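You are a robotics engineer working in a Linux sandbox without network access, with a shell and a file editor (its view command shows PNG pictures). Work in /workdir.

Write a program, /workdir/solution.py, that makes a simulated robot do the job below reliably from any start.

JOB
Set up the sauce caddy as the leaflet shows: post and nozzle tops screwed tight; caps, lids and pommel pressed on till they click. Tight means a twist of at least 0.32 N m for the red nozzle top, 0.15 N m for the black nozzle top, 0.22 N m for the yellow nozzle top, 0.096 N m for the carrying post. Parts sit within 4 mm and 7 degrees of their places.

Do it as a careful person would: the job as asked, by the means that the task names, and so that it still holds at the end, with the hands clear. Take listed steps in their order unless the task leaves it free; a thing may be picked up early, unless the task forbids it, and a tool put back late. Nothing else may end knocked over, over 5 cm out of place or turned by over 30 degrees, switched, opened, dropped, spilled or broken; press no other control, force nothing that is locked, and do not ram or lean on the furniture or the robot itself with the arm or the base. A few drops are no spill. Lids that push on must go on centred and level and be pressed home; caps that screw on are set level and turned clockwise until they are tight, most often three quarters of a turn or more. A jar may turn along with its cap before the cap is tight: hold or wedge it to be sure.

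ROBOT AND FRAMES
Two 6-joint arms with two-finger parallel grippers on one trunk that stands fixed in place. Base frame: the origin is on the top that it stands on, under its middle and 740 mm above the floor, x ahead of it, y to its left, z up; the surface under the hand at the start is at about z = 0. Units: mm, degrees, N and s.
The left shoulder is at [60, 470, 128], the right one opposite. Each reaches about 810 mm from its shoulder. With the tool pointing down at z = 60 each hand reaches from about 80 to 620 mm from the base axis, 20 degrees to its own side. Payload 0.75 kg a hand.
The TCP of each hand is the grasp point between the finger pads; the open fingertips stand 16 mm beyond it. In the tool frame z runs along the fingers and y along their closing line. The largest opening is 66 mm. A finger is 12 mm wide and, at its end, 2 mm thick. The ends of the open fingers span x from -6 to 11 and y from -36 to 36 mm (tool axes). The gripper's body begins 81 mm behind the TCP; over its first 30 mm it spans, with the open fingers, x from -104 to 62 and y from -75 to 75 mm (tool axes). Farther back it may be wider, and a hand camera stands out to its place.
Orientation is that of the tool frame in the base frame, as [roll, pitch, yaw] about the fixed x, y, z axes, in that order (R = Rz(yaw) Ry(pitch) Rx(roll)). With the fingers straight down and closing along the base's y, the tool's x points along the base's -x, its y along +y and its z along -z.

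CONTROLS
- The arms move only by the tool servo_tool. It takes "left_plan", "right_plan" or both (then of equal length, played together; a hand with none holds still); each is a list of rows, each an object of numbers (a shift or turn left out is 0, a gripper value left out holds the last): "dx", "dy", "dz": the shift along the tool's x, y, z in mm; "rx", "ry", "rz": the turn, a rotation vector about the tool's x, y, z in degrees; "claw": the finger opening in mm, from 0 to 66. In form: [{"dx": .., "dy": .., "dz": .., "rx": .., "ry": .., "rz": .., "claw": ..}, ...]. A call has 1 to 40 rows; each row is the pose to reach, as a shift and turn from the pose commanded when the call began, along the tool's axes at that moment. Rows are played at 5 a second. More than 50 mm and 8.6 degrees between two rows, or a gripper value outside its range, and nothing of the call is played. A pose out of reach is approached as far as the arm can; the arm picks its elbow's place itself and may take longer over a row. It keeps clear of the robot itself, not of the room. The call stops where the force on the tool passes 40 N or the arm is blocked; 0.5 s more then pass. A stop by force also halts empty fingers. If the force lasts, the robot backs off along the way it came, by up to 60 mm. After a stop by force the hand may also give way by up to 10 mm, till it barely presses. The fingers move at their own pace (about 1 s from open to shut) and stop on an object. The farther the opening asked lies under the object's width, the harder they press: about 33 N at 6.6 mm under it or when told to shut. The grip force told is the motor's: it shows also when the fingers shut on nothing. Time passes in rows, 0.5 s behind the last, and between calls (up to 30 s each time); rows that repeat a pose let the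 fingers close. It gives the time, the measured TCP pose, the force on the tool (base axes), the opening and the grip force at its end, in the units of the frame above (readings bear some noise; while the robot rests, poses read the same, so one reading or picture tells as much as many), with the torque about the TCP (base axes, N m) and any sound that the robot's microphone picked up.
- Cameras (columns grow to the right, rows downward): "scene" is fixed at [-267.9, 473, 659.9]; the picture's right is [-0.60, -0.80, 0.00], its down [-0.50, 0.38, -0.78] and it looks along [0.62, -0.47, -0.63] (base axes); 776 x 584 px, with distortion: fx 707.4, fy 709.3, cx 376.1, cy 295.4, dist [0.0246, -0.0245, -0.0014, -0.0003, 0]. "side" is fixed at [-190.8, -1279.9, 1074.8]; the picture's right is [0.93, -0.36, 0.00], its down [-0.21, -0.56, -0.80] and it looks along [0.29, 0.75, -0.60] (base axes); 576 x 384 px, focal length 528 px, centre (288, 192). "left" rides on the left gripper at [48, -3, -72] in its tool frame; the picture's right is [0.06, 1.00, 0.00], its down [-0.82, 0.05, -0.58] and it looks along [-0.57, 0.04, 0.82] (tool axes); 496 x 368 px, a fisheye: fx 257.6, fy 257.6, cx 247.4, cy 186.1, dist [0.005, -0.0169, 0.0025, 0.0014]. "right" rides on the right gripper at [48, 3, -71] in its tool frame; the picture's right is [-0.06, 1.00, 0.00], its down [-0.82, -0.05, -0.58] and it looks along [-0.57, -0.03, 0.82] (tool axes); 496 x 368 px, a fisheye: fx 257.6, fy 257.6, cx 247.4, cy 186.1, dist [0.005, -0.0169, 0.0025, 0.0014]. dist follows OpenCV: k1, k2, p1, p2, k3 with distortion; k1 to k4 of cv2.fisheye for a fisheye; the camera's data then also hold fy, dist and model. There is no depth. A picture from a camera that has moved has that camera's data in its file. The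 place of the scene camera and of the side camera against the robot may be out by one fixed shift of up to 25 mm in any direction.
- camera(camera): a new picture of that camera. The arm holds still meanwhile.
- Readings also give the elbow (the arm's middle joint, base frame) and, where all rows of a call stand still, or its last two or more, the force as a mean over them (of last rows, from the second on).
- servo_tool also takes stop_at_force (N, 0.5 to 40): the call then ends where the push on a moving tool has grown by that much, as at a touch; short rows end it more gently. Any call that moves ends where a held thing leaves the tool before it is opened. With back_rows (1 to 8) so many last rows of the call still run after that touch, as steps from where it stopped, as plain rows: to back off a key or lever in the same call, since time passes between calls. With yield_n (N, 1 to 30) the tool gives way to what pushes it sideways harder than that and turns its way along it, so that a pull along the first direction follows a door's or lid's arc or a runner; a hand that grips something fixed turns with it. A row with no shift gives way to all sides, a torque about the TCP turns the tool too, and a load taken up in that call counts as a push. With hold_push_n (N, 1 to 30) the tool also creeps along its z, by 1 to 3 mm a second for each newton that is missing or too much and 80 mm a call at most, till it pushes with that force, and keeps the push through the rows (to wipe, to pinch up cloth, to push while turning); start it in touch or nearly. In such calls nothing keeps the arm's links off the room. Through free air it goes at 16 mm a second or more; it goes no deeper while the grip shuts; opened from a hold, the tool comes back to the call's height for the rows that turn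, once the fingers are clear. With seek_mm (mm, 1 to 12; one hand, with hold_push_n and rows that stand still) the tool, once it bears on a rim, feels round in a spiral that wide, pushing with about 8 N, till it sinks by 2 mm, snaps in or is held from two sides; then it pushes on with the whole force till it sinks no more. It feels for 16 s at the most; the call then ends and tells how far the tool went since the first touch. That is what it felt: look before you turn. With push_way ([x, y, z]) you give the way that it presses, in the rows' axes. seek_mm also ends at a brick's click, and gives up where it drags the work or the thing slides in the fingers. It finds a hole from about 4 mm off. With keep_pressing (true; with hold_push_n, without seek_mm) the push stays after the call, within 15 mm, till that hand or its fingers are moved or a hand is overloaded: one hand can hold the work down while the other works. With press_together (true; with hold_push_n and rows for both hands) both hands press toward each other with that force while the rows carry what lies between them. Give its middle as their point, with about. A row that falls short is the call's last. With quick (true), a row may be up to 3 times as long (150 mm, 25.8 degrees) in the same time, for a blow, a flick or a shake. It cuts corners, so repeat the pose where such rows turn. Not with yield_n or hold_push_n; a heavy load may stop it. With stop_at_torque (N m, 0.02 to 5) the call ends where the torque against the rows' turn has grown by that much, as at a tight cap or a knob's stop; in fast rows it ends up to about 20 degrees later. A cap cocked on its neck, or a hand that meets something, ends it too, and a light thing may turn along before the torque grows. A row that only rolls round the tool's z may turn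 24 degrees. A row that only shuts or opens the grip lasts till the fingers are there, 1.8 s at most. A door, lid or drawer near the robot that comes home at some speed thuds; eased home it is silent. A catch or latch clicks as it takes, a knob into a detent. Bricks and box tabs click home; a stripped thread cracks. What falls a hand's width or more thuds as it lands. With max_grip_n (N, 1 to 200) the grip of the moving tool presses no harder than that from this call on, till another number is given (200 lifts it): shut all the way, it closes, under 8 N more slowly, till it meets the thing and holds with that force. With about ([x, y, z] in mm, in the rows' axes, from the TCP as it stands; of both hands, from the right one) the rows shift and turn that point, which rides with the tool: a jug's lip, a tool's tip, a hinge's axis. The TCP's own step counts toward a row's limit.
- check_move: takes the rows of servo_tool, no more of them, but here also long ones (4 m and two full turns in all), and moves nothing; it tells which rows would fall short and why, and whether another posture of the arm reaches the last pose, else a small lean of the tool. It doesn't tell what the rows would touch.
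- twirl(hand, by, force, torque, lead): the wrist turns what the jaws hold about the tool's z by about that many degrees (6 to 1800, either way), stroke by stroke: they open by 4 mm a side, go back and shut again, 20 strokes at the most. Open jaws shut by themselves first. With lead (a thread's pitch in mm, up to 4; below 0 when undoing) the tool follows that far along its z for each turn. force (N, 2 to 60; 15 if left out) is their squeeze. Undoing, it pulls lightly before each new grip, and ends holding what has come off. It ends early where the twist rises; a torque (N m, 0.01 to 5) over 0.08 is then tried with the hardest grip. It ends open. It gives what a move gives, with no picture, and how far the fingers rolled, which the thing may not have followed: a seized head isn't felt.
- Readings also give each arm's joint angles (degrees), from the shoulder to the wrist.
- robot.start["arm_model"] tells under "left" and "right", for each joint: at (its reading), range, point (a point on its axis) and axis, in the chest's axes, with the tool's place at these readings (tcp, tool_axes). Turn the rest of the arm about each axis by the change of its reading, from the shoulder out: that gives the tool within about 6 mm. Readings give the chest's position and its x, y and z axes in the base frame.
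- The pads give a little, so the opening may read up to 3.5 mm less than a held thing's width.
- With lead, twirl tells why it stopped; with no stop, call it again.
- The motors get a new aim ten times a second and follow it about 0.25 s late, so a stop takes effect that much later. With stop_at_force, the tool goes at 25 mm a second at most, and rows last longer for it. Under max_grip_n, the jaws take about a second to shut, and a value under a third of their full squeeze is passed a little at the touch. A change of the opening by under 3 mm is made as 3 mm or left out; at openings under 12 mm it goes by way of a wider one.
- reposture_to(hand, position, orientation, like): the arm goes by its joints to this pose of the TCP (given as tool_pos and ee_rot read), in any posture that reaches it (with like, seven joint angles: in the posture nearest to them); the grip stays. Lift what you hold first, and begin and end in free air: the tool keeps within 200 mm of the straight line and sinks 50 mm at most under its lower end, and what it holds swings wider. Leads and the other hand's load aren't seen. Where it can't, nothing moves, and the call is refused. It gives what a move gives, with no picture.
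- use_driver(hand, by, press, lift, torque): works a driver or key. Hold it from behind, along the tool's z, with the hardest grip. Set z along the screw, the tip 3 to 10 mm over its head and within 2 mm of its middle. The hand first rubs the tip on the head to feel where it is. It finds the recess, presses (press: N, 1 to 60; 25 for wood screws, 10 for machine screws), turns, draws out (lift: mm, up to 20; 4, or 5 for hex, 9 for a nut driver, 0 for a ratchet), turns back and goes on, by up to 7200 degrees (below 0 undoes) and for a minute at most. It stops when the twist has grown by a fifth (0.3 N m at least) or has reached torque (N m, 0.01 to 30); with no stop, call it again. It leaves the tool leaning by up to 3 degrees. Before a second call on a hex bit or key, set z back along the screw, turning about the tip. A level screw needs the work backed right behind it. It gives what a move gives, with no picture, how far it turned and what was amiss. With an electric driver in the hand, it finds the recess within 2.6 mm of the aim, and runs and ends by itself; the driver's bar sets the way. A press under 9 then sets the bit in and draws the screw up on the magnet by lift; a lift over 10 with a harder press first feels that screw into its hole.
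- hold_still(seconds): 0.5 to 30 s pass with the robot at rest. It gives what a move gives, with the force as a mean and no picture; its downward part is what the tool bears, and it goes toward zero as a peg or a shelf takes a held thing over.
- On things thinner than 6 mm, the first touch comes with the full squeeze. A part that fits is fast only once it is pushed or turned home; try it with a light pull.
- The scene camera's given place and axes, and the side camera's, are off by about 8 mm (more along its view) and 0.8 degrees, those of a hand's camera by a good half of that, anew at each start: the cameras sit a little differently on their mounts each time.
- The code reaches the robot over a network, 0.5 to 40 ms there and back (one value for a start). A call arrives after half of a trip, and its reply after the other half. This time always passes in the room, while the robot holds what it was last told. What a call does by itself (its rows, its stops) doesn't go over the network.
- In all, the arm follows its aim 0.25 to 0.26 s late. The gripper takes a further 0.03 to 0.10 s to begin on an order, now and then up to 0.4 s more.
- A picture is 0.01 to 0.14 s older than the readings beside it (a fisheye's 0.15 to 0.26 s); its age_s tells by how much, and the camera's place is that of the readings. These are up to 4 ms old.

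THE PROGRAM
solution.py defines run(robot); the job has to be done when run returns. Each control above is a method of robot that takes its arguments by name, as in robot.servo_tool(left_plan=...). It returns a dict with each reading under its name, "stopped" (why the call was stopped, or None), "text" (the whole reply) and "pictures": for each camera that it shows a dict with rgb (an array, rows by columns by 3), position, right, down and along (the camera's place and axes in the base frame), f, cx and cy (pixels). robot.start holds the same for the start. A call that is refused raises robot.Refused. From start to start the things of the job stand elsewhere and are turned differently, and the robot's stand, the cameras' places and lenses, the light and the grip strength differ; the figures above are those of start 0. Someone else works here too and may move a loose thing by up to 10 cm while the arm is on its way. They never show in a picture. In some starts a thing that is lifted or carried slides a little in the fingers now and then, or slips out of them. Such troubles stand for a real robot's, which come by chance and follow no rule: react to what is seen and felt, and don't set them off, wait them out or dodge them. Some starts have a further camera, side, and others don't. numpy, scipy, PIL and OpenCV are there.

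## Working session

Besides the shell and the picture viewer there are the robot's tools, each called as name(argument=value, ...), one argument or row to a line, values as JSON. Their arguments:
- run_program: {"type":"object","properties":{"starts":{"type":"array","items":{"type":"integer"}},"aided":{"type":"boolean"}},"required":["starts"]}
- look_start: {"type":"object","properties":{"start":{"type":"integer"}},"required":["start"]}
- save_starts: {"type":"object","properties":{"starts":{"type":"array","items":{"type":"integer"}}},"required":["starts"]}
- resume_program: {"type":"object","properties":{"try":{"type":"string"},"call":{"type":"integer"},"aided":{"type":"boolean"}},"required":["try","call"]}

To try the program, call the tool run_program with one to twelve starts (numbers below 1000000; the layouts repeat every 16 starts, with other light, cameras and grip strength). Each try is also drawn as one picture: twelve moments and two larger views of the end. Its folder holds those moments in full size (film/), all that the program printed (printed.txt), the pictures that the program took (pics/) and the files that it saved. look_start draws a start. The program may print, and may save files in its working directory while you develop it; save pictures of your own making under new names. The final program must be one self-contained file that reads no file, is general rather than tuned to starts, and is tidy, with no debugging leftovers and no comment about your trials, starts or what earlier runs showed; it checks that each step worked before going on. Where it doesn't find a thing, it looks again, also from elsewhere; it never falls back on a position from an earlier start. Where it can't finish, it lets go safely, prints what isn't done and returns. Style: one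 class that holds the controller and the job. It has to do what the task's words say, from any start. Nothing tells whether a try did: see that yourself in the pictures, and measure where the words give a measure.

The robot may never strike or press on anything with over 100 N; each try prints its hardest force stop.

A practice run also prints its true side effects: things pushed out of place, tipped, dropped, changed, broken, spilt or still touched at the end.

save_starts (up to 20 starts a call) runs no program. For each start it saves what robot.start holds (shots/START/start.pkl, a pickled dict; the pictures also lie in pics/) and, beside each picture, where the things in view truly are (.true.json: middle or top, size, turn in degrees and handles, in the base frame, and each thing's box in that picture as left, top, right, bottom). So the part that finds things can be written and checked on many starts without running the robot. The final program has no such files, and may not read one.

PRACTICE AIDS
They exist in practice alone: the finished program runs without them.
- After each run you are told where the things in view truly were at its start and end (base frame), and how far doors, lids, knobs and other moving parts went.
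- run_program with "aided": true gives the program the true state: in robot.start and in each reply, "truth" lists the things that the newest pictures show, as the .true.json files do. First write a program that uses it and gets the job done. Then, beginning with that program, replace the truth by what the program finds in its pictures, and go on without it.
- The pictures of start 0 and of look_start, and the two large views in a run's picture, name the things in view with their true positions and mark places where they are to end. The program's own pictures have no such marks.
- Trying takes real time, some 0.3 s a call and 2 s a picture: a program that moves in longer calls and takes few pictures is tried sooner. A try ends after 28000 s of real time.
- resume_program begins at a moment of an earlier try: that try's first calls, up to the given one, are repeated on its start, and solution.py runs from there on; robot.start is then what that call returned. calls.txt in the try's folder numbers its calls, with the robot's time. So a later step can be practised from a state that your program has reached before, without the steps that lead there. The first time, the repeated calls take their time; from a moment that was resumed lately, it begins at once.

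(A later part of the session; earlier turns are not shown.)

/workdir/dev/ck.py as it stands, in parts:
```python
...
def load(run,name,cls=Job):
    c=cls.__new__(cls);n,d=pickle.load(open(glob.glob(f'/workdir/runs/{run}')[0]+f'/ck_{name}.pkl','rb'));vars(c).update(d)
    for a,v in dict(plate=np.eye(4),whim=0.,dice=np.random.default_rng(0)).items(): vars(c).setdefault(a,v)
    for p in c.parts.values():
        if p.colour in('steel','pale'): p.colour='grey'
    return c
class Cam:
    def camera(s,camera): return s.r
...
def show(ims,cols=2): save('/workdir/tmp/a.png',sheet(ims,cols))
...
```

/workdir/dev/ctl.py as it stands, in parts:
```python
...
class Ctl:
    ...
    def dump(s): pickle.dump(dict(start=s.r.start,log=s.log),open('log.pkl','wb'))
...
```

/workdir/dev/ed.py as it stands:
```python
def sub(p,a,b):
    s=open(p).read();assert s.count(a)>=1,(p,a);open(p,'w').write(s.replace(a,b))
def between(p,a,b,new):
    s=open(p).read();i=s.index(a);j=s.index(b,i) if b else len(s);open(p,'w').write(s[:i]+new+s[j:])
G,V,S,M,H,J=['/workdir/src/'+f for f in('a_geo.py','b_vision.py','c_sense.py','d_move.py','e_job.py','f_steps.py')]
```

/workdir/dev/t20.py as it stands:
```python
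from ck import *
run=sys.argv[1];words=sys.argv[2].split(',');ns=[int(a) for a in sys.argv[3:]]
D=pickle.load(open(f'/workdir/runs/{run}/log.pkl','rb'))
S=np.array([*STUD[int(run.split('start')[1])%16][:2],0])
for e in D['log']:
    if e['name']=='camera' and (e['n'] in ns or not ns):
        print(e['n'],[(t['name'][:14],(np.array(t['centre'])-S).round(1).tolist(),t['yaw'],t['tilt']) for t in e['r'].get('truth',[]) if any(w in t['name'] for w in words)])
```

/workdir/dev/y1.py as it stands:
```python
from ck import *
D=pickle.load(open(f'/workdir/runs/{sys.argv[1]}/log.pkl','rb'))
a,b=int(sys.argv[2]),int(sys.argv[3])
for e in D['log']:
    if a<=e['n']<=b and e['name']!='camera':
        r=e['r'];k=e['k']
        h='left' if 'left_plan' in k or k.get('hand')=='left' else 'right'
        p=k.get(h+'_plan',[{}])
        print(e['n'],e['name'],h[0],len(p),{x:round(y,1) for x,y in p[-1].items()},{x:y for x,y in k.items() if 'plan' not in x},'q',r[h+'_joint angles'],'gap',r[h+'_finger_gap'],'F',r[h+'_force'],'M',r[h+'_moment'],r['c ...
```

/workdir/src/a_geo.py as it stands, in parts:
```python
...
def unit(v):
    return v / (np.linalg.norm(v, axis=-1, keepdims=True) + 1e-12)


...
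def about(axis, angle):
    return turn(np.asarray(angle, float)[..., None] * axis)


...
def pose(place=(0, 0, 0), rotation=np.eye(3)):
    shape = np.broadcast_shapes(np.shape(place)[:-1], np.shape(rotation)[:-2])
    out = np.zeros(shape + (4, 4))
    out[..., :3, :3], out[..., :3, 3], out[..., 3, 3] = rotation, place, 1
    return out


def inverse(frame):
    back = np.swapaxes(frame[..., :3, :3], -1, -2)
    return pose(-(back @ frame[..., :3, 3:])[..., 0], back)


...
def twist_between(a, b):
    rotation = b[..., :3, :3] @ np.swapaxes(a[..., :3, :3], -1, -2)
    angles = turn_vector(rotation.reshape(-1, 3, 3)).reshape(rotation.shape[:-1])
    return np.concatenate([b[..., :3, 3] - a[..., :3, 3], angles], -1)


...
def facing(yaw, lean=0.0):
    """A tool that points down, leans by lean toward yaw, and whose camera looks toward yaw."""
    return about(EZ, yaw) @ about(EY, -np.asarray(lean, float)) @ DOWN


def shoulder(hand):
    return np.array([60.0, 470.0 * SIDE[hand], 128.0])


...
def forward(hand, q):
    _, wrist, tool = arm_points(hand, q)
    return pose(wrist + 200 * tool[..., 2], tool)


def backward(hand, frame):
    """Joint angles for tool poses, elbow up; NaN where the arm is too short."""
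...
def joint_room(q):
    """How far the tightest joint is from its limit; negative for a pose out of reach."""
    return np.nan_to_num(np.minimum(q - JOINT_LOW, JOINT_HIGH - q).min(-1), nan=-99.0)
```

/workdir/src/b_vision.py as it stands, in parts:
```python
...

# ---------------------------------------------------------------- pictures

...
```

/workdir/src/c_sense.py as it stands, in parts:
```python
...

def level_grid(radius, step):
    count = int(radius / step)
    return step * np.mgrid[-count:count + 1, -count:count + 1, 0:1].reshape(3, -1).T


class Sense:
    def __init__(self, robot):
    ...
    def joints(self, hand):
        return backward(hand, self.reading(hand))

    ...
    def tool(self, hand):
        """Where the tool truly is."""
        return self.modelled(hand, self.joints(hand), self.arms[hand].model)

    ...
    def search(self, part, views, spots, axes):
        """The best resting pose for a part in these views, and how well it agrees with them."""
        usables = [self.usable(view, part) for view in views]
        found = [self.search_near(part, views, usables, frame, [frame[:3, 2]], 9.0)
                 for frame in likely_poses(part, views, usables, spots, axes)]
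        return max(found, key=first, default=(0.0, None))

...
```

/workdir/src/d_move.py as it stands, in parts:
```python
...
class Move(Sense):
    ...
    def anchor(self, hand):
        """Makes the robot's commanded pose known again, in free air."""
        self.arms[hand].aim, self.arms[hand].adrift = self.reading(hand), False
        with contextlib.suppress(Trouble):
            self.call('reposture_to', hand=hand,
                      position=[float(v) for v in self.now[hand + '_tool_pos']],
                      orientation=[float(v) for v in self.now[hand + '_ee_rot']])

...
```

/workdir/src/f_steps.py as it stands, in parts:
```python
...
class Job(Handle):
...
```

```bash
cd /workdir/dev; cat > t23.py <<'E'
from ck import *
import re
for s in (1,3,4,6,8,9,13,15):
    run=f'033_start{s}';D=pickle.load(open(f'/workdir/runs/{run}/log.pkl','rb'));L={e['n']:e for e in D['log']};c=load(run,'end')
    way=None
    for l in open(f'/workdir/runs/{run}/out.txt'):
        if 'cant' in l: way=np.array([float(x) for x in re.findall(r'\[([^\]]*)\]',l)[-1].split()])
        m=re.search(r'sight (\w+) nozzle -> ([\d.]+).*117.*\[(\d+)\]',l)
        if m and way is not None:
            n=int(m.group(3));h=L[n]['k']['camera'];G=[]
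            for k in range(n-14,n):
                e=L[k]
                if e['name']=='servo_tool':
                    c.now=e['r'];T=c.tool(h);G.append((e['r'][h+'_finger_gap'],T))
            T=G[-5][1];ang=np.degrees(np.arccos(abs(unit(T[:3,1]*[1,1,0])@unit(way))))
            print(s,m.group(1)[:3],h[0],m.group(2),'close-vs-cant %2.0f'%ang,'gaps',[g for g,_ in G[-11:]],'z',[round(T[2,3]) for _,T in G[-4:]]);way=None
E
python t23.py; python y1.py 033_start8 186 201 | cut -c1-260
```

```text
1 yel r 0.68 close-vs-cant  5 gaps [51.8, 38.9, 38.9, 38.9, 38.9, 38.9, 38.9, 38.9, 38.9, 61.9, 61.9] z [136, 135, 133, 172]
1 bla r 0.66 close-vs-cant 14 gaps [38.4, 38.4, 38.4, 38.4, 38.4, 38.4, 38.4, 38.4, 38.4, 62.3, 62.3] z [139, 137, 136, 179]
1 red l 0.71 close-vs-cant 58 gaps [38.2, 38.2, 38.2, 38.2, 38.2, 38.2, 38.2, 38.2, 38.2, 62.1, 62.1] z [136, 135, 134, 176]
3 yel r 0.77 close-vs-cant  3 gaps [38.9, 38.9, 38.9, 38.9, 38.9, 38.9, 38.9, 38.9, 38.9, 61.7, 61.7] z [137, 134, 133, 173]
3 bla r 0.29 close-vs-cant 13 gaps [38.0, 38.0, 38.0, 38.0, 38.0, 38.0, 38.0, 37.8, 37.8, 61.7, 61.7] z [137, 137, 136, 177]
3 red l 0.14 close-vs-cant 65 gaps [38.2, 38.2, 38.2, 38.2, 38.2, 38.2, 38.2, 38.2, 38.2, 62.3, 62.3] z [136, 136, 136, 176]
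4 yel r 0.81 close-vs-cant  3 gaps [38.7, 38.7, 38.7, 38.7, 38.7, 38.7, 38.7, 38.7, 38.7, 61.8, 61.8] z [136, 136, 135, 174]
4 bla r 0.63 close-vs-cant  1 gaps [37.8, 37.8, 37.8, 37.8, 37.8, 37.8, 37.8, 37.8, 37.8, 61.8, 61.8] z [137, 134, 134, 173]
4 red l 0.79 close-vs-cant 54 gaps [39.0, 39.0, 39.0, 39.0, 39.0, 39.0, 39.0, 39.0, 39.0, 62.1, 62.1] z [138, 137, 135, 173]
6 yel r 0.69 close-vs-cant 17 gaps [38.3, 38.3, 38.3, 38.3, 38.3, 38.3, 38.3, 38.2, 38.2, 62.2, 62.2] z [138, 136, 136, 177]
6 red l 0.80 close-vs-cant 78 gaps [39.0, 39.0, 39.0, 39.0, 39.0, 39.0, 39.0, 39.0, 39.0, 62.0, 62.0] z [138, 137, 135, 177]
8 yel r 0.24 close-vs-cant 22 gaps [51.8, 38.9, 38.9, 38.9, 38.9, 38.9, 38.9, 38.9, 38.9, 61.8, 61.8] z [137, 136, 135, 175]
8 bla r 0.61 close-vs-cant 14 gaps [38.9, 38.9, 38.9, 38.9, 38.9, 38.9, 38.9, 38.9, 38.9, 61.8, 61.8] z [137, 137, 134, 171]
8 red l 0.71 close-vs-cant 25 gaps [38.3, 38.3, 38.3, 38.3, 38.3, 38.3, 37.8, 37.8, 37.8, 61.8, 61.8] z [138, 134, 135, 156]
9 yel r 0.76 close-vs-cant  6 gaps [37.8, 37.8, 37.8, 37.8, 37.8, 37.8, 37.8, 37.8, 37.8, 61.8, 61.8] z [139, 136, 134, 172]
9 bla l 0.50 close-vs-cant 10 gaps [38.9, 38.9, 38.9, 38.9, 38.9, 38.9, 38.9, 38.9, 38.9, 61.8, 61.8] z [138, 138, 137, 174]
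9 red l 0.81 close-vs-cant 73 gaps [38.5, 38.5, 38.5, 38.5, 38.5, 38.5, 38.5, 38.3, 38.5, 62.5, 62.5] z [137, 136, 136, 175]
13 yel r 0.71 close-vs-cant  1 gaps [38.3, 38.3, 38.3, 38.3, 38.3, 38.3, 38.3, 38.3, 38.3, 62.3, 62.3] z [136, 136, 137, 175]
13 bla r 0.60 close-vs-cant 18 gaps [38.3, 38.3, 38.3, 38.3, 38.3, 38.3, 38.3, 38.3, 38.3, 62.3, 62.3] z [140, 138, 138, 182]
13 red l 0.79 close-vs-cant 46 gaps [38.9, 38.9, 38.9, 38.9, 38.9, 38.9, 38.9, 38.9, 38.9, 61.8, 61.8] z [139, 139, 138, 180]
15 yel r 0.08 close-vs-cant  3 gaps [37.8, 37.8, 37.8, 37.8, 37.8, 37.8, 37.8, 37.8, 37.8, 61.8, 61.8] z [136, 135, 135, 173]
15 red l 0.80 close-vs-cant 42 gaps [38.8, 38.8, 38.8, 38.8, 38.8, 38.8, 38.8, 38.8, 38.8, 61.8, 61.8] z [136, 136, 136, 174]
186 servo_tool r 1 {'dx': -3.7, 'dy': 2.6, 'dz': 23.4, 'rx': -1.6, 'ry': -2.6, 'rz': 0.3} {} q [45.8, 18.7, 0.0, 82.2, 0.4, 78.2, -144.7] gap 38.9 F [6.1, 4.4, 18.8] M [-0.37, 0.31, 0.03] 298.6
187 servo_tool r 25 {'rz': 289.6} {'stop_at_torque': 0.15} q [45.9, 18.8, 0.0, 82.1, 0.5, 78.3, -3.2] gap 38.9 F [-0.1, -0.6, 0.7] M [0.02, 0.0, -0.01] 303.2
188 servo_tool r 3 {'dx': -2.8, 'dy': -2.5, 'dz': 1.8, 'rx': 0.1, 'ry': 0.1, 'rz': 0.3} {} q [45.8, 18.9, 0.0, 82.0, 0.5, 78.3, -3.6] gap 51.8 F [-7.5, -7.5, -1.9] M [-0.03, 0.09, -0.03] 305.4
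189 servo_tool r 5 {'rz': -114.8} {} q [45.7, 19.2, 0.0, 81.7, 0.4, 78.4, -117.7] gap 51.8 F [-4.9, -4.4, -1.7] M [-0.04, 0.06, -0.02] 306.9
190 servo_tool r 1 {'dx': -2.5, 'dy': -0.3, 'dz': -10.8, 'rx': 1.2, 'ry': 0.6, 'rz': 0.4} {} q [45.8, 19.2, 0.0, 81.7, 0.4, 78.4, -117.9] gap 51.8 F [5.0, 4.4, -4.5] M [0.15, -0.05, 0.02] 307.6
191 servo_tool r 2 {'dx': 0.0, 'dy': 0.0, 'dz': 0.0, 'rx': 0.0, 'ry': 0.0, 'rz': 0.0} {'max_grip_n': 200} q [45.8, 19.0, 0.0, 81.7, 0.4, 78.4, -117.9] gap 38.9 F [6.3, 6.1, 0.1] M [0.11, 0.03, 0.0] 309.2
192 servo_tool r 5 {'dx': -10.3, 'dy': 20.3, 'dz': 1.5, 'rx': 9.2, 'ry': 5.1, 'rz': -0.7} {} q [46.0, 8.0, 0.0, 97.9, 0.1, 61.8, -118.2] gap 38.9 F [10.8, 10.5, 0.3] M [-0.09, 0.19, 0.01] 310.7
193 servo_tool r 2 {'dx': -8.6, 'dy': 13.0, 'dz': 13.2, 'rx': -2.1, 'ry': -1.5, 'rz': 0.4} {} q [46.1, 7.0, 0.0, 99.4, 0.5, 60.7, -119.1] gap 38.9 F [13.5, 13.2, 9.0] M [0.3, -0.11, 0.23] 311.7
194 servo_tool r 4 {'rz': 4.0} {} q [46.2, 6.9, 0.0, 99.7, 0.4, 60.4, -116.0] gap 38.9 F [12.1, 11.5, 10.5] M [0.16, -0.04, 0.36] 313.0
195 servo_tool r 4 {'rz': 4.0} {} q [46.3, 6.8, 0.0, 99.8, 0.5, 60.3, -112.5] gap 38.9 F [10.8, 11.2, 7.5] M [0.47, -0.48, 0.46] 314.3
196 servo_tool r 4 {'rz': 4.0} {} q [46.3, 6.8, 0.0, 99.8, 0.4, 60.3, -108.9] gap 38.9 F [8.6, 8.5, 5.3] M [0.65, -0.65, 0.58] 315.6
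197 servo_tool r 6 {'dx': 12.3, 'dy': -34.6, 'dz': -4.5, 'rx': -8.8, 'ry': -2.9, 'rz': -3.3} {} q [46.1, 18.6, 0.0, 82.1, 0.7, 78.3, -109.7] gap 38.9 F [-8.4, -7.8, -3.2] M [0.13, -0.17, 0.02] 317.3
198 servo_tool r 2 {'dx': 0.5, 'dy': 0.2, 'dz': 3.0, 'rx': -0.0, 'ry': 0.1, 'rz': 0.2} {} q [46.0, 18.8, 0.0, 82.0, 0.7, 78.3, -109.6] gap 38.9 F [-5.7, -4.7, 0.3] M [-0.25, 0.23, 0.0] 318.2
199 servo_tool r 4 {'dx': -3.3, 'dy': 0.2, 'dz': -1.9, 'rx': 0.2, 'ry': 0.0, 'rz': -0.6} {} q [45.8, 18.8, 0.0, 82.0, 0.7, 78.3, -109.6] gap 61.8 F [-1.8, -1.7, -0.6] M [0.15, -0.01, -0.03] 319.5
200 servo_tool r 5 {'dx': 0.7, 'dy': 0.9, 'dz': -49.9, 'rx': 1.2, 'ry': 0.4, 'rz': 0.1} {} q [45.8, 17.5, 0.0, 76.3, 0.7, 85.3, -109.6] gap 61.8 F [1.9, 0.5, -5.5] M [0.31, -0.17, 0.03] 321.0
```

```bash
cd /workdir/dev; cat > t24.py <<'E'
from ck import *
ims=[]
for a in sys.argv[1:]:
    run,n=a.split(':');D=pickle.load(open(f'/workdir/runs/{run}/log.pkl','rb'));e=[e for e in D['log'] if e['n']==int(n)][0]
    im=cv2.resize(e['r']['pictures'][e['k']['camera']]['rgb'],None,fx=1.6,fy=1.6,interpolation=cv2.INTER_CUBIC);cv2.putText(im,a,(5,20),0,.7,(255,255,255),2);ims.append(im)
show(ims,2)
E
python t24.py 033_start8:201 033_start15:369 033_start3:302 033_start3:367; for a in "8 201" "15 369" "3 302" "3 367"; do set -- $a; python t20.py 033_start$1 nozzle,bottle $2 | cut -c1-420; done
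```

```text
201 [('red squeeze bo', [49.0, 117.0, 72.0], 177.0, 0), ('black squeeze ', [49.0, 39.0, 72.0], -45.0, 0), ('yellow squeeze', [48.0, -42.0, 98.0], -59.0, 19), ('red nozzle top', [91.0, 446.0, 22.0], -172.0, 0), ('black nozzle t', [-215.0, 385.0, 22.0], -168.0, 0), ('yellow nozzle ', [60.0, -24.0, 161.0], 38.0, 19)]
369 [('red squeeze bo', [51.0, 118.0, 72.0], 95.0, 0), ('black squeeze ', [51.0, 38.0, 72.0], 38.0, 0), ('yellow squeeze', [48.0, -44.0, 99.0], 89.0, 23), ('red nozzle top', [137.0, 363.0, 31.0], -95.0, 0), ('black nozzle t', [-134.0, 340.0, 22.0], -147.0, 0), ('yellow nozzle ', [62.0, -23.0, 160.0], 103.0, 22)]
302 [('red squeeze bo', [48.0, 116.0, 72.0], -176.0, 0), ('black squeeze ', [51.0, 34.0, 99.0], -1.0, 20), ('yellow squeeze', [50.0, -42.0, 72.0], 149.0, 0), ('red nozzle top', [130.0, 273.0, 31.0], -90.0, 0), ('black nozzle t', [33.0, 49.0, 161.0], -50.0, 20), ('yellow nozzle ', [50.0, -42.0, 138.0], 28.0, 0)]
367 [('red squeeze bo', [48.0, 119.0, 98.0], -7.0, 20), ('black squeeze ', [-5.0, 76.0, 56.0], 65.0, 106), ('yellow squeeze', [51.0, -39.0, 72.0], 150.0, 0), ('red nozzle top', [35.0, 100.0, 160.0], 70.0, 20), ('black nozzle t', [-53.0, 118.0, 38.0], 151.0, 106), ('yellow nozzle ', [51.0, -39.0, 138.0], 28.0, 0)]
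```

View /workdir/tmp/a.png

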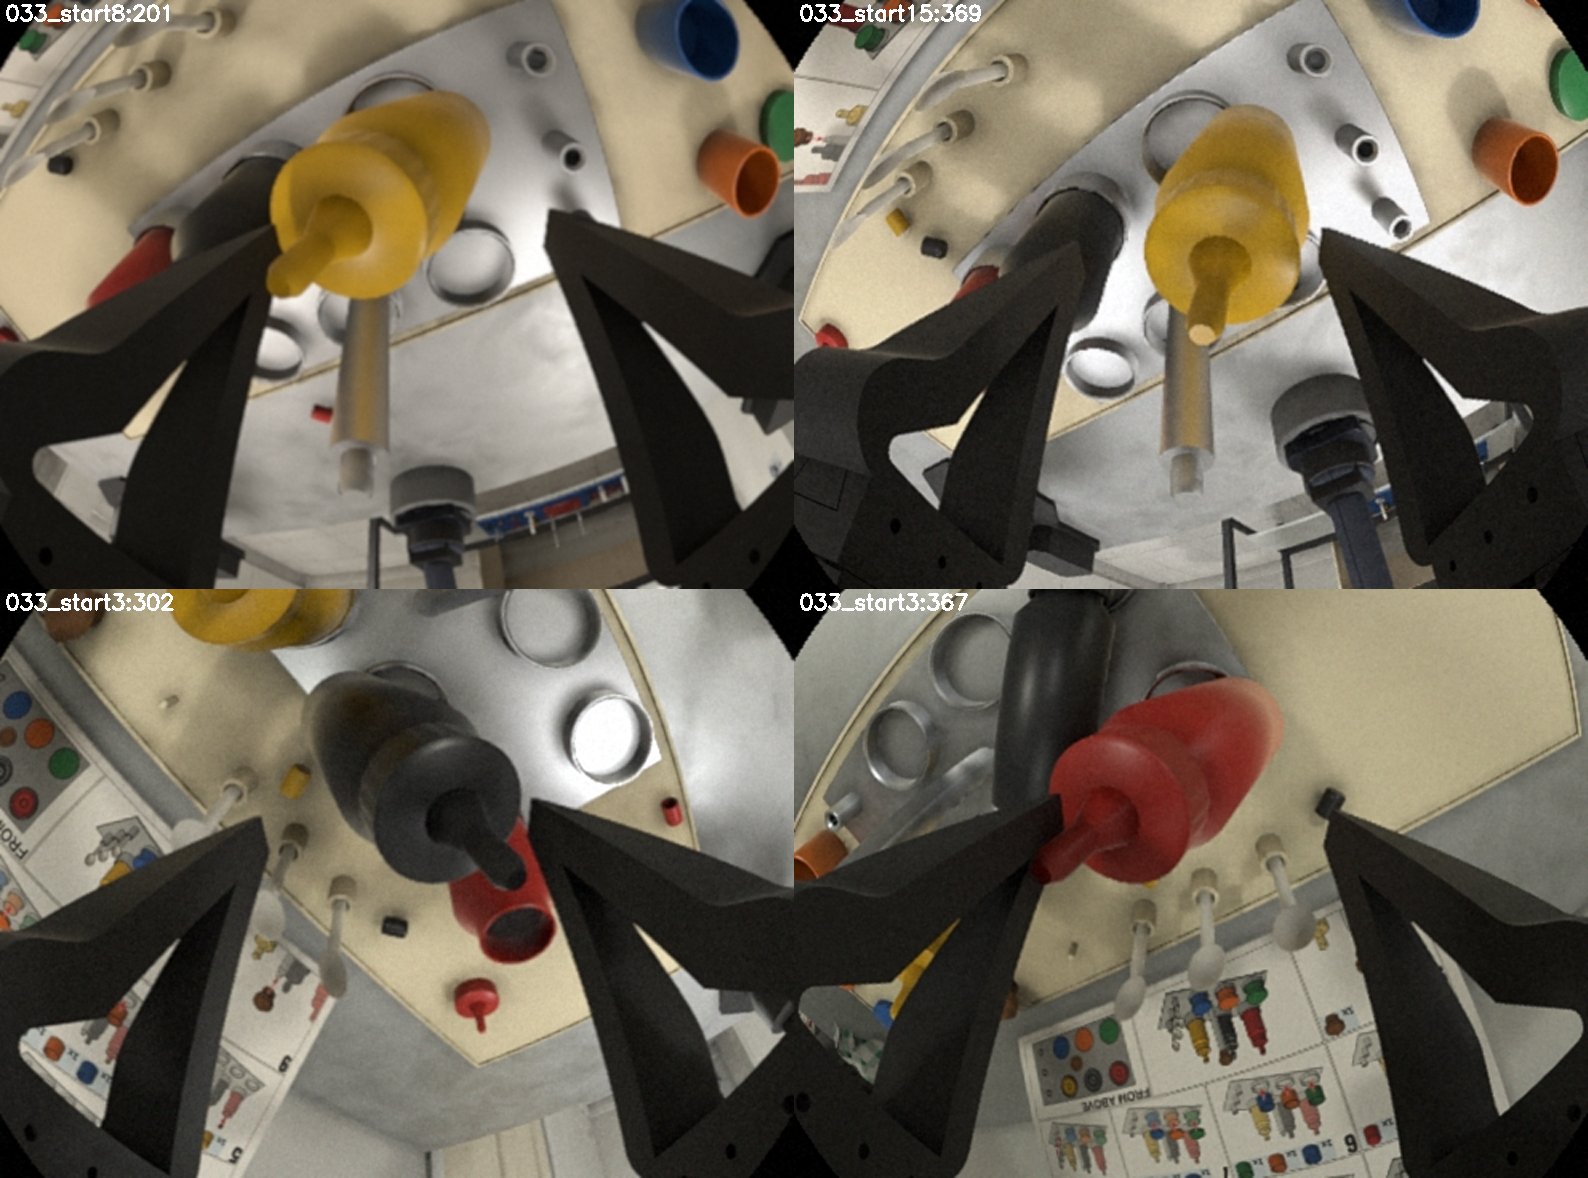

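```bash
cd /workdir; python dev/y1.py 033_start8 197 200 >/dev/null; cat > solution.py <<'E'
import sys; sys.path[:0]=['/workdir/src','/workdir/dev']
import pickle, numpy as np
def run(robot):
    sys.stdout=open('out.txt','w',buffering=1)
    L={e['n']:e for e in pickle.load(open('/workdir/runs/033_start8/log.pkl','rb'))['log']}
    def look(tag):
        r=robot.camera(camera='right')
        print(tag,[(t['name'][:10],(np.array(t['centre'])-[327,-105,0]).round(1).tolist(),t['yaw'],t['tilt']) for t in r['truth'] if 'yellow' in t['name'] and 'cap' not in t['name']])
    def go(plan):
        r=robot.servo_tool(right_plan=plan);print('  ',r['right_tool_pos'],r['right_finger_gap'],r['right_force'],r.get('heard'))
    look('before')
    go(L[199]['k']['right_plan']);look('open')
    for k in range(7):
        go([{'dz':-7.0}]);look(f'up{k}')
E
```

```text
(no output)
```

resume_program(
  try="033_start8",
  call=198,
  aided=true,
)

```text
start 8: the program ran to its end; ended at 325 s after 17 calls; force stops 0; side effects: caddy top yellow is still touched; picture: runs/034_start8/film.png
truly, at the start (base frame, mm): red squeeze bottle middle [510.0, 346.0, 57.0], turned -141.0 degrees; black squeeze bottle middle [458.0, 261.0, 66.0], turned 0.0 degrees; yellow squeeze bottle middle [285.0, 197.0, 66.0], turned -32.0 degrees; green relish pot middle [457.0, -325.0, 31.0], turned -90.0 degrees; relish spoon middle [477.0, 10.0, 60.0], turned -90.0 degrees; orange relish pot middle [268.0, -349.0, 31.0], turned 170.0 degrees; relish spoon middle [477.0, -40.0, 60.0], turned -90.0 degrees; blue relish pot middle [367.0, -325.0, 31.0], turned -90.0 degrees; relish spoon middle [477.0, -90.0, 60.0], turned -90.0 degrees; red nozzle top middle [418.0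, 341.0, 22.0], turned -172.0 degrees; red tip cap middle [182.0, 30.0, 7.0], turned -143.0 degrees; black nozzle top middle [112.0, 280.0, 22.0], turned -168.0 degrees; black tip cap middle [482.0, 65.0, 16.0], turned -45.0 degrees; yellow nozzle top middle [383.0, 137.0, 31.0], turned 104.0 degrees; yellow tip cap middle [370.0, 259.0, 16.0], turned 113.0 degrees; green pot lid middle [277.0, -425.0, 15.0], turned -90.0 degrees
truly, at the end (base frame, mm): red squeeze bottle middle [376.0, 12.0, 72.0], turned 177.0 degrees; black squeeze bottle middle [376.0, -66.0, 72.0], turned -45.0 degrees; yellow squeeze bottle middle [375.0, -146.0, 98.0], turned -60.0 degrees; green relish pot middle [457.0, -325.0, 31.0], turned -90.0 degrees; relish spoon middle [477.0, 10.0, 60.0], turned -90.0 degrees; orange relish pot middle [268.0, -349.0, 31.0], turned 170.0 degrees; relish spoon middle [477.0, -40.0, 60.0], turned -90.0 degrees; blue relish pot middle [367.0, -325.0, 31.0], turned -90.0 degrees; relish spoon middle [477.0, -90.0, 60.0], turned -90.0 degrees; red nozzle top middle [418.0, 341.0, 22.0], turned -172.0 degrees; red tip cap middle [182.0, 30.0, 7.0], turned -143.0 degrees; black nozzle top middle [112.0, 280.0, 22.0], turned -168.0 degrees; black tip cap middle [482.0, 65.0, 16.0], turned -44.0 degrees; yellow nozzle top middle [387.0, -128.0, 161.0], turned 37.0 degrees; yellow tip cap middle [370.0, 259.0, 16.0], turned 113.0 degrees; green pot lid middle [277.0, -425.0, 15.0], turned -90.0 degrees
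```

```bash
cd /workdir; cat runs/034_start8/out.txt; ls runs/034_start8/pics | head -30; python - <<'E'
import cv2,glob,numpy as np
fs=sorted(glob.glob('/workdir/runs/034_start8/pics/*right.png'))[-9:]
ims=[cv2.resize(cv2.imread(f)[20:260,110:400],None,fx=1.6,fy=1.6,interpolation=cv2.INTER_CUBIC) for f in fs]
cv2.imwrite('/workdir/tmp/a.png',np.vstack([np.hstack(ims[k:k+3]) for k in (0,3,6)]))
E
```

```text
before [('yellow squ', [48.0, -41.0, 73.0], -61.0, 3), ('yellow noz', [45.0, -41.0, 139.0], 38.0, 3)]
   [372.5, -145.0, 136.6] 61.8 [-0.1, -0.6, 0.4] None
open [('yellow squ', [45.0, -46.0, 75.0], -56.0, 7), ('yellow noz', [40.0, -52.0, 141.0], 43.0, 7)]
   [371.3, -145.7, 138.6] 61.8 [-4.4, -4.2, -4.9] None
up0 [('yellow squ', [44.0, -47.0, 78.0], -56.0, 8), ('yellow noz', [38.0, -53.0, 144.0], 43.0, 8)]
   [371.1, -145.8, 143.8] 61.8 [-2.4, -2.8, -5.0] None
up1 [('yellow squ', [44.0, -47.0, 83.0], -56.0, 7), ('yellow noz', [38.0, -53.0, 149.0], 43.0, 7)]
   [371.7, -145.2, 150.1] 61.8 [-0.8, -2.1, -5.2] None
up2 [('yellow squ', [44.0, -47.0, 89.0], -56.0, 6), ('yellow noz', [39.0, -52.0, 155.0], 43.0, 6)]
   [371.3, -145.7, 154.6] 61.8 [-0.8, -0.7, -6.2] None
up3 [('yellow squ', [44.0, -47.0, 94.0], -56.0, 6), ('yellow noz', [39.0, -53.0, 160.0], 43.0, 6)]
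   [371.6, -145.4, 161.7] 61.8 [0.7, 1.2, -6.2] None
up4 [('yellow squ', [44.0, -48.0, 100.0], -56.0, 6), ('yellow noz', [39.0, -52.0, 166.0], 43.0, 6)]
   [371.8, -145.0, 168.3] 61.8 [1.2, 2.1, -5.8] None
up5 [('yellow squ', [42.0, -51.0, 100.0], -59.0, 10), ('yellow noz', [48.0, -42.0, 165.0], 40.0, 10)]
   [371.8, -145.2, 175.6] 61.8 [1.0, 1.1, -5.0] None
up6 [('yellow squ', [48.0, -41.0, 98.0], -60.0, 19), ('yellow noz', [60.0, -23.0, 161.0], 37.0, 19)]
233_right.json
233_right.png
235_right.json
235_right.png
237_right.json
237_right.png
239_right.json
239_right.png
241_right.json
241_right.png
243_right.json
243_right.png
245_right.json
245_right.png
247_right.json
247_right.png
249_right.json
249_right.png
```

View /workdir/tmp/a.png

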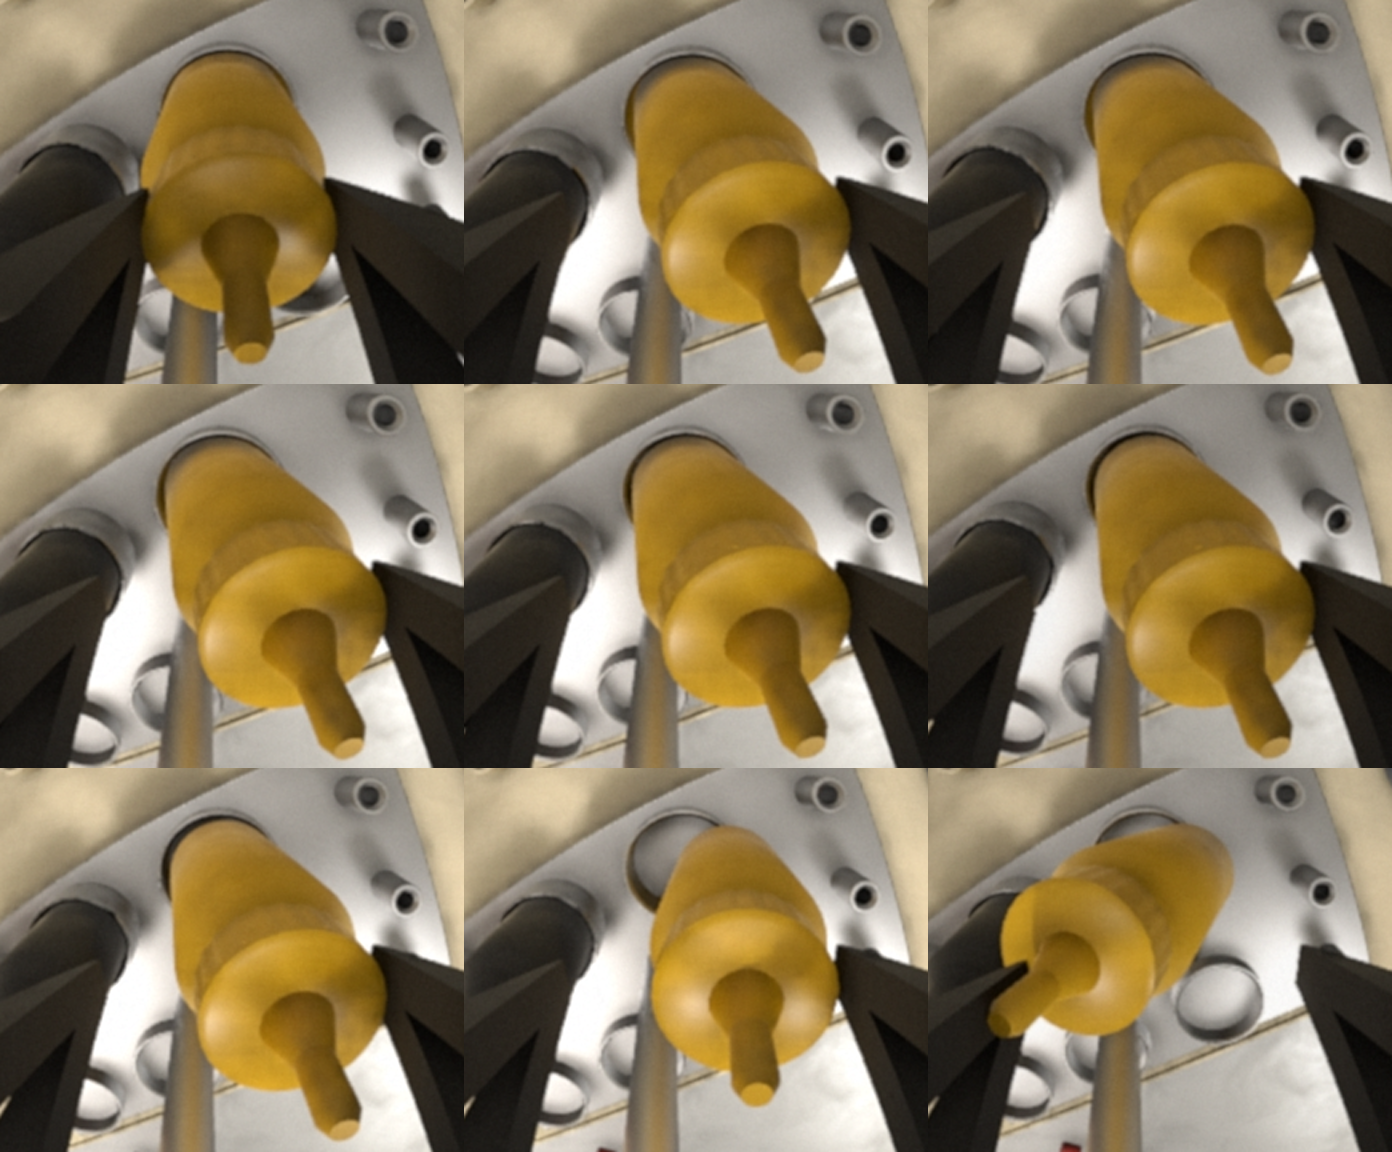

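```bash
cd /workdir
python - <<'E'
s=open('/workdir/solution.py').read()
s=s[:s.index("    look('before')")]+"""    go(L[199]['k']['right_plan']);look('open')
    for k in range(4):
        go([{'dz':3.5}]);look(f'down{k}')
    for k in range(3):
        go([{'dz':-12.0}]);look(f'up{k}')
"""
open('/workdir/solution.py','w').write(s)
E
```

```text
(no output)
```

resume_program(
  try="033_start8",
  call=198,
  aided=true,
)

```text
start 8: the program ran to its end; ended at 325 s after 16 calls; force stops 0; side effects: none; picture: runs/035_start8/film.png
truly, at the start (base frame, mm): red squeeze bottle middle [510.0, 346.0, 57.0], turned -141.0 degrees; black squeeze bottle middle [458.0, 261.0, 66.0], turned 0.0 degrees; yellow squeeze bottle middle [285.0, 197.0, 66.0], turned -32.0 degrees; green relish pot middle [457.0, -325.0, 31.0], turned -90.0 degrees; relish spoon middle [477.0, 10.0, 60.0], turned -90.0 degrees; orange relish pot middle [268.0, -349.0, 31.0], turned 170.0 degrees; relish spoon middle [477.0, -40.0, 60.0], turned -90.0 degrees; blue relish pot middle [367.0, -325.0, 31.0], turned -90.0 degrees; relish spoon middle [477.0, -90.0, 60.0], turned -90.0 degrees; red nozzle top middle [418.0, 341.0, 22.0], turned -172.0 degrees; red tip cap middle [182.0, 30.0, 7.0], turned -143.0 degrees; black nozzle top middle [112.0, 280.0, 22.0], turned -168.0 degrees; black tip cap middle [482.0, 65.0, 16.0], turned -45.0 degrees; yellow nozzle top middle [383.0, 137.0, 31.0], turned 104.0 degrees; yellow tip cap middle [370.0, 259.0, 16.0], turned 113.0 degrees; green pot lid middle [277.0, -425.0, 15.0], turned -90.0 degrees
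truly, at the end (base frame, mm): red squeeze bottle middle [376.0, 12.0, 72.0], turned 177.0 degrees; black squeeze bottle middle [376.0, -66.0, 72.0], turned -45.0 degrees; yellow squeeze bottle middle [376.0, -147.0, 72.0], turned -57.0 degrees; green relish pot middle [457.0, -325.0, 31.0], turned -90.0 degrees; relish spoon middle [477.0, 10.0, 60.0], turned -90.0 degrees; orange relish pot middle [268.0, -349.0, 31.0], turned 170.0 degrees; relish spoon middle [477.0, -40.0, 60.0], turned -90.0 degrees; blue relish pot middle [367.0, -325.0, 31.0], turned -90.0 degrees; relish spoon middle [477.0, -90.0, 60.0], turned -90.0 degrees; red nozzle top middle [418.0, 341.0, 22.0], turned -172.0 degrees; red tip cap middle [182.0, 30.0, 7.0], turned -143.0 degrees; black nozzle top middle [112.0, 280.0, 22.0], turned -168.0 degrees; black tip cap middle [482.0, 65.0, 16.0], turned -44.0 degrees; yellow nozzle top middle [376.0, -147.0, 138.0], turned 42.0 degrees; yellow tip cap middle [370.0, 259.0, 16.0], turned 113.0 degrees; green pot lid middle [277.0, -425.0, 15.0], turned -90.0 degrees
```

```bash
cd /workdir; cat runs/035_start8/out.txt
```

```text
   [372.3, -144.8, 136.6] 61.8 [-0.2, -1.2, -1.4] None
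open [('yellow squ', [45.0, -46.0, 75.0], -56.0, 7), ('yellow noz', [40.0, -52.0, 141.0], 43.0, 7)]
   [373.0, -144.4, 135.6] 61.8 [2.9, 2.5, 3.8] None
down0 [('yellow squ', [51.0, -40.0, 73.0], -56.0, 2), ('yellow noz', [52.0, -38.0, 139.0], 43.0, 2)]
   [373.3, -143.9, 134.2] 61.8 [0.9, 0.8, 4.2] None
down1 [('yellow squ', [49.0, -42.0, 72.0], -57.0, 0), ('yellow noz', [49.0, -42.0, 138.0], 42.0, 0)]
   [373.3, -143.9, 130.9] 61.8 [0.8, 0.4, 4.5] None
down2 [('yellow squ', [49.0, -42.0, 72.0], -57.0, 0), ('yellow noz', [49.0, -42.0, 138.0], 42.0, 0)]
   [373.2, -143.5, 127.3] 61.8 [1.0, 0.6, 3.8] None
down3 [('yellow squ', [49.0, -42.0, 72.0], -57.0, 0), ('yellow noz', [49.0, -42.0, 138.0], 42.0, 0)]
   [371.6, -145.5, 130.7] 61.8 [-4.2, -4.8, -3.5] None
up0 [('yellow squ', [49.0, -42.0, 72.0], -57.0, 0), ('yellow noz', [49.0, -42.0, 138.0], 42.0, 0)]
   [371.7, -145.3, 139.4] 61.8 [-1.7, -1.0, -5.1] None
up1 [('yellow squ', [49.0, -42.0, 72.0], -57.0, 0), ('yellow noz', [49.0, -42.0, 138.0], 42.0, 0)]
   [371.7, -145.6, 148.1] 61.8 [1.3, 1.3, -5.2] None
up2 [('yellow squ', [49.0, -42.0, 72.0], -57.0, 0), ('yellow noz', [49.0, -42.0, 138.0], 42.0, 0)]
```

```bash
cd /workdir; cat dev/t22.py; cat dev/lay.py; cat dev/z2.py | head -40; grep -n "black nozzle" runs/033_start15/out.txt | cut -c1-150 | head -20
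```

```text
from ck import *
TN={'bottle':'{} squeeze bottle','nozzle':'{} nozzle top','cap':'{} tip cap','pot':'{} relish pot','lid':'{} pot lid'}
def true_of(p,v,S):
    for t in v.truth or []:
        if p.kind in TN and t['name']==TN[p.kind].format(p.colour): return np.array(t['centre'])-S,t['tilt']
def holds(run):
    c=load(run,'end');S=np.array([*STUD[int(run.split('start')[1])%16][:2],0]);V=views(run,c);last=None
    for v,w in zip(V,V[1:]):
        name=v.state['arms'][v.hand][1];fresh=name!=last;last=name
        if name:
            restore(c,v);c.arms[v.hand].model=w.state['arms'][v.hand][0].copy();c.place_view(v);p=c.parts[name];t=true_of(p,v,S)
            if t: yield c,v,p,t,fresh
def err(v,p,t):
    f=v.tool@p.in_hand;e=f[:3,3]+f[:3,2]*HEIGHT[p.kind]/2-t[0]
    return e@v.tool[:3,:3],np.degrees(np.arccos(f[2,2]))
if __name__=='__main__':
  for run in sys.argv[1:]:
    for c,v,p,t,fresh in holds(run):
        if fresh:
            a=err(v,p,t);s=c.check_hold(v.hand,v);b=err(v,p,t)
            print(run[4:],v.n,v.hand[0],f'{p.name:14}','lean %3.0f'%np.degrees(np.arcsin(p.in_hand[0,2])),'prior',a[0],'%.0f'%a[1],'post',b[0],'%.0f'%b[1],'true',t[1],'%.2f'%s)
from ck import *
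import json
def layout(n):
    out={}
    for f in glob.glob(f'/workdir/shots/{n}/pics/*.true.json')+glob.glob(f'/workdir/shots/{n}/*.true.json'):
        d=json.load(open(f));d=d['things'] if isinstance(d,dict) and 'things' in d else d
        for t in d:
            if 'spoon' not in t['name']: out[t['name']]=t
    return out
if __name__=='__main__':
    L=[layout(n) for n in range(16)]
    print(list(L[0].values())[0])
    for k in L[0]:
        print(f'{k:22}',' '.join('%d,%d'%tuple(np.array(l[k]['centre'][:2])-STUD[n]) if k in l else '-' for n,l in enumerate(L)))
from ck import *
c=load('033_start15','trouble369')
p=c.parts['black nozzle'];print(p.frame[:3,3],c.arms['left'].model[14:])
for lean in (-48,-36,-24,-12,0,12,24,36,48):
    takes=pose(p.frame[:3,3]+8*EZ,facing(YAWS,lean))@pose(-PAD)
    out=[]
    for tools,g in((takes,62),(takes@approach_to(p),62),(raised(takes,28),40)):
        q=c.joints_for('left',tools);out.append(np.where(joint_room(q)>0,c.clearance('left',np.nan_to_num(q),g,None,[p]),-99))
    print(lean,np.min(out,0).round().astype(int))
c=load('033_start6','trouble309');p=c.parts['black nozzle']
for h in SIDE:
    t=c.around(p,8,YAWS);print(h,c.rate(h,t,52,ignore=[p]).round(),'\n',c.rate(h,raised(t,15),62).round(),c.joints(h),c.arms[h].parked)
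c=load('033_start3','trouble403');p=c.parts['green pot'];w=c.plan(p,c.place_of(p),LEANS);print(w.cost,w.hand,w.lean)
g=p.frame@w.grip@approach_to(p);q=c.joints_for(w.hand,g);print(q,c.clearance(w.hand,q[None],66),c.joints(w.hand),c.clearance(w.hand,c.joints(w.hand)[None],66),c.joints('left'),c.arms['left'].parked,c.clearance('left',c.joints('left')[None],66),c.tool('left'))
7:   black nozzle <[-133.4  339.6    0. ] z[-0.  -0.  57.3]>
162:>mount black nozzle [369] t=475.4
163:  hand_over black nozzle -> {cost=inf}  [369]
164:!mount black nozzle Trouble('there is no way to take the black nozzle') [369]
165:black nozzle: there is no way to take the black nozzle
166:>recover black nozzle [369] t=475.4
168:  find black nozzle -> None <[-133.2  336.1   19.9] z[49.  29.7  0. ]> [387]
169:recover black nozzle -> None  [387]
170:>mount black nozzle [387] t=517.0
171:  righting black nozzle -> {cost=inf}  [387]
172:!mount black nozzle Trouble('there is no way to take the black nozzle') [387]
173:black nozzle: there is no way to take the black nozzle
174:>recover black nozzle [387] t=517.0
176:  find black nozzle -> None <[-136.6  339.8   19.9] z[57.3 -2.1  0. ]> [403]
177:recover black nozzle -> None  [403]
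178:>mount black nozzle [403] t=549.4
179:  righting black nozzle -> {cost=inf}  [403]
180:!mount black nozzle Trouble('there is no way to take the black nozzle') [403]
181:black nozzle: there is no way to take the black nozzle
182:>recover black nozzle [403] t=549.4
```

```bash
cd /workdir/dev; python - <<'E'
from ed import *
sub(S,'''def level_grid(radius, step):
    count = int(radius / step)
    return step * np.mgrid[-count:count + 1, -count:count + 1, 0:1].reshape(3, -1).T


''','')
sub(G,'''def shoulder(hand):''','''def level_grid(radius, step):
    count = int(radius / step)
    return step * np.mgrid[-count:count + 1, -count:count + 1, 0:1].reshape(3, -1).T


def shoulder(hand):''')
E
python z2.py 2>&1 | head -12; grep -h "body" /workdir/runs/0*/out.txt /workdir/runs/0*/printed.txt 2>/dev/null | cut -c1-400 | head -8; grep -l "check_move" /workdir/runs/*/calls.txt | head
```

```text
[-133.4  339.6    0. ] [230.5  -6.3   0. ]
-48 [-15 -23 -43 -58 -99 -99 -99 -99 -99 -99 -99 -99 -99 -99 -12  -6  -6  -6  -6 -15 -15 -15 -15 -15]
-36 [-17 -33 -44 -58 -99 -99 -99 -99 -99 -99 -99 -99 -99 -99 -17  -6   1   0   0   0  -3  -2   1  -6]
-24 [-28 -38 -44 -58 -99 -99 -99 -99 -99 -99 -99 -58 -44 -39 -28 -13  -1   0   0   0   0   1  -1 -13]
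-12 [-39 -39 -44 -55 -53 -99 -99 -99 -99 -99 -52 -55 -44 -39 -39 -29 -13 -11 -12  -9 -12 -11 -12 -28]
0 [-44 -39 -44 -42 -30 -55 -71 -99 -71 -55 -30 -42 -44 -39 -44 -43 -31 -24 -28 -26 -28 -24 -31 -43]
12 [-44 -39 -38 -28 -27 -43 -50 -99 -99 -44 -27 -28 -38 -39 -44 -55 -53 -99 -99 -99 -99 -99 -53 -55]
24 [-44 -38 -28 -14 -17 -24 -99 -99 -99 -24 -17 -14 -28 -38 -44 -58 -99 -99 -99 -99 -99 -99 -99 -58]
36 [-99 -99 -17  -7  -1   0 -99 -99 -99 -99  -1  -7 -17 -32 -44 -58 -99 -99 -99 -99 -99 -99 -99 -99]
48 [-99 -99 -13  -2   1 -99 -99 -99 -99 -99 -99  -2 -12 -23 -43 -58 -99 -99 -99 -99 -99 -99 -99 -99]
left [inf inf inf inf inf inf inf inf inf inf inf inf inf inf inf inf inf inf inf inf inf inf inf inf] 
 [inf inf inf inf inf inf inf inf inf inf inf inf inf inf inf inf inf inf inf inf inf inf inf inf] [ 43.4 -21.5  99.3   1.9 100.8  47.1] True
   [86 servo_tool] right hand out of reach, approached as far as the arm can: row 3 (row 3: the arm would meet the robot's body; short by 10.0 mm and 0.0 degrees)
   [88 servo_tool] right hand out of reach, approached as far as the arm can: row 3 (row 3: the arm would meet the robot's body; short by 8.0 mm and 0.0 degrees)
   [532 servo_tool] left hand out of reach, approached as far as the arm can: row 14 (row 14: the arm would meet the robot's body; short by 4.0 mm and 2.0 degrees)
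{'stopped': None, 'text': "left hand would fall short: row 1 (row 1: the arm would meet the robot's body; short by 160.0 mm and 0.0 degrees; no clear posture reaches the last pose from here; it does with the tool turned by [-22.0, -14.0, -16.0] degrees about the base axes)", 'left hand would fall short': "row 1 (row 1: the arm would meet the robot's body; short by 160.0 mm and 0.0 degrees; no clea
/workdir/runs/003_start4/calls.txt
/workdir/runs/009_start0/calls.txt
/workdir/runs/009_start1/calls.txt
/workdir/runs/009_start2/calls.txt
/workdir/runs/009_start3/calls.txt
/workdir/runs/009_start4/calls.txt
/workdir/runs/009_start5/calls.txt
/workdir/runs/009_start6/calls.txt
/workdir/runs/009_start7/calls.txt
```

```bash
cd /workdir; cat > solution.py <<'E'
import sys; sys.path[:0]=['/workdir/src','/workdir/dev']
from f_steps import *
import pickle,re
def run(robot):
    sys.stdout=open('out.txt','w',buffering=1)
    c=Job(robot);c.anchor('left');out=[]
    def rows(Ts,claw):
        r=twist_between(np.eye(4),inverse(c.arms['left'].aim)@np.array(Ts))
        return [dict(zip(('dx','dy','dz','rx','ry','rz','claw'),map(float,[*x,claw]))) for x in r]
    for az in (0,-45,-75,-105,-130):
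        u=about(EZ,az)[:,0];S=shoulder('left')*[1,1,0]
        for z in (18,86):
            for rel in (0,90,180):
                for lean in (0,12,24,36):
                    # tool tip leans toward the shoulder axis
                    R=about(np.cross(EZ,u),lean)@facing(az+180-rel)
                    q=backward('left',pose(S+240*u+z*EZ,R))
                    if joint_room(q)<-8: R=about(np.cross(EZ,u),lean)@facing(az+180+rel);q=backward('left',pose(S+240*u+z*EZ,R))
                    q0=c.joints('left');mid=q.copy();mid[[1,2,4]]=q0[[1,2,4]]
                    Ts=list(forward('left',np.linspace(q0,mid,5)[1:]))+[forward('left',q),pose(S+60*u+z*EZ,R)]
                    try: t=robot.check_move(left_plan=rows(Ts,62))['text']
                    except robot.Refused as e: t='refused '+str(e)
                    out.append((az,z,rel,lean,R,t));print(az,z,rel,lean,t[:150])
    pickle.dump(out,open('probe.pkl','wb'))
E
```

```text
(no output)
```

run_program(
  starts=[15],
)

```text
start 15: the program ran to its end; ended at 3 s after 121 calls; force stops 0; side effects: none; picture: runs/036_start15/film.png
truly, at the start (base frame, mm): red squeeze bottle middle [388.0, 270.0, 66.0], turned 125.0 degrees; black squeeze bottle middle [264.0, 439.0, 57.0], turned 99.0 degrees; yellow squeeze bottle middle [182.0, 295.0, 66.0], turned 161.0 degrees; green relish pot middle [357.0, -225.0, 31.0], turned -90.0 degrees; relish spoon middle [377.0, 110.0, 60.0], turned -90.0 degrees; orange relish pot middle [162.0, -226.0, 31.0], turned -109.0 degrees; relish spoon middle [377.0, 60.0, 60.0], turned -90.0 degrees; blue relish pot middle [285.0, -203.0, 31.0], turned -36.0 degrees; relish spoon middle [377.0, 10.0, 60.0], turned -90.0 degrees; red nozzle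 top middle [364.0, 358.0, 31.0], turned -95.0 degrees; red tip cap middle [172.0, 220.0, 16.0], turned 126.0 degrees; black nozzle top middle [93.0, 335.0, 22.0], turned -147.0 degrees; black tip cap middle [335.0, 143.0, 16.0], turned 40.0 degrees; yellow nozzle top middle [272.0, 242.0, 31.0], turned -33.0 degrees; yellow tip cap middle [369.0, 156.0, 16.0], turned 171.0 degrees; green pot lid middle [177.0, -325.0, 15.0], turned -90.0 degrees
truly, at the end (base frame, mm): red squeeze bottle middle [388.0, 270.0, 66.0], turned 125.0 degrees; black squeeze bottle middle [264.0, 439.0, 57.0], turned 99.0 degrees; yellow squeeze bottle middle [182.0, 295.0, 66.0], turned 161.0 degrees; green relish pot middle [357.0, -225.0, 31.0], turned -90.0 degrees; relish spoon middle [377.0, 110.0, 60.0], turned -90.0 degrees; orange relish pot middle [162.0, -226.0, 31.0], turned -109.0 degrees; relish spoon middle [377.0, 60.0, 60.0], turned -90.0 degrees; blue relish pot middle [285.0, -203.0, 31.0], turned -36.0 degrees; relish spoon middle [377.0, 10.0, 60.0], turned -90.0 degrees; red nozzle top middle [364.0, 358.0, 31.0], turned -95.0 degrees; red tip cap middle [172.0, 220.0, 16.0], turned 126.0 degrees; black nozzle top middle [93.0, 335.0, 22.0], turned -147.0 degrees; black tip cap middle [335.0, 143.0, 16.0], turned 40.0 degrees; yellow nozzle top middle [272.0, 242.0, 31.0], turned -33.0 degrees; yellow tip cap middle [369.0, 156.0, 16.0], turned 171.0 degrees; green pot lid middle [177.0, -325.0, 15.0], turned -90.0 degrees
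```

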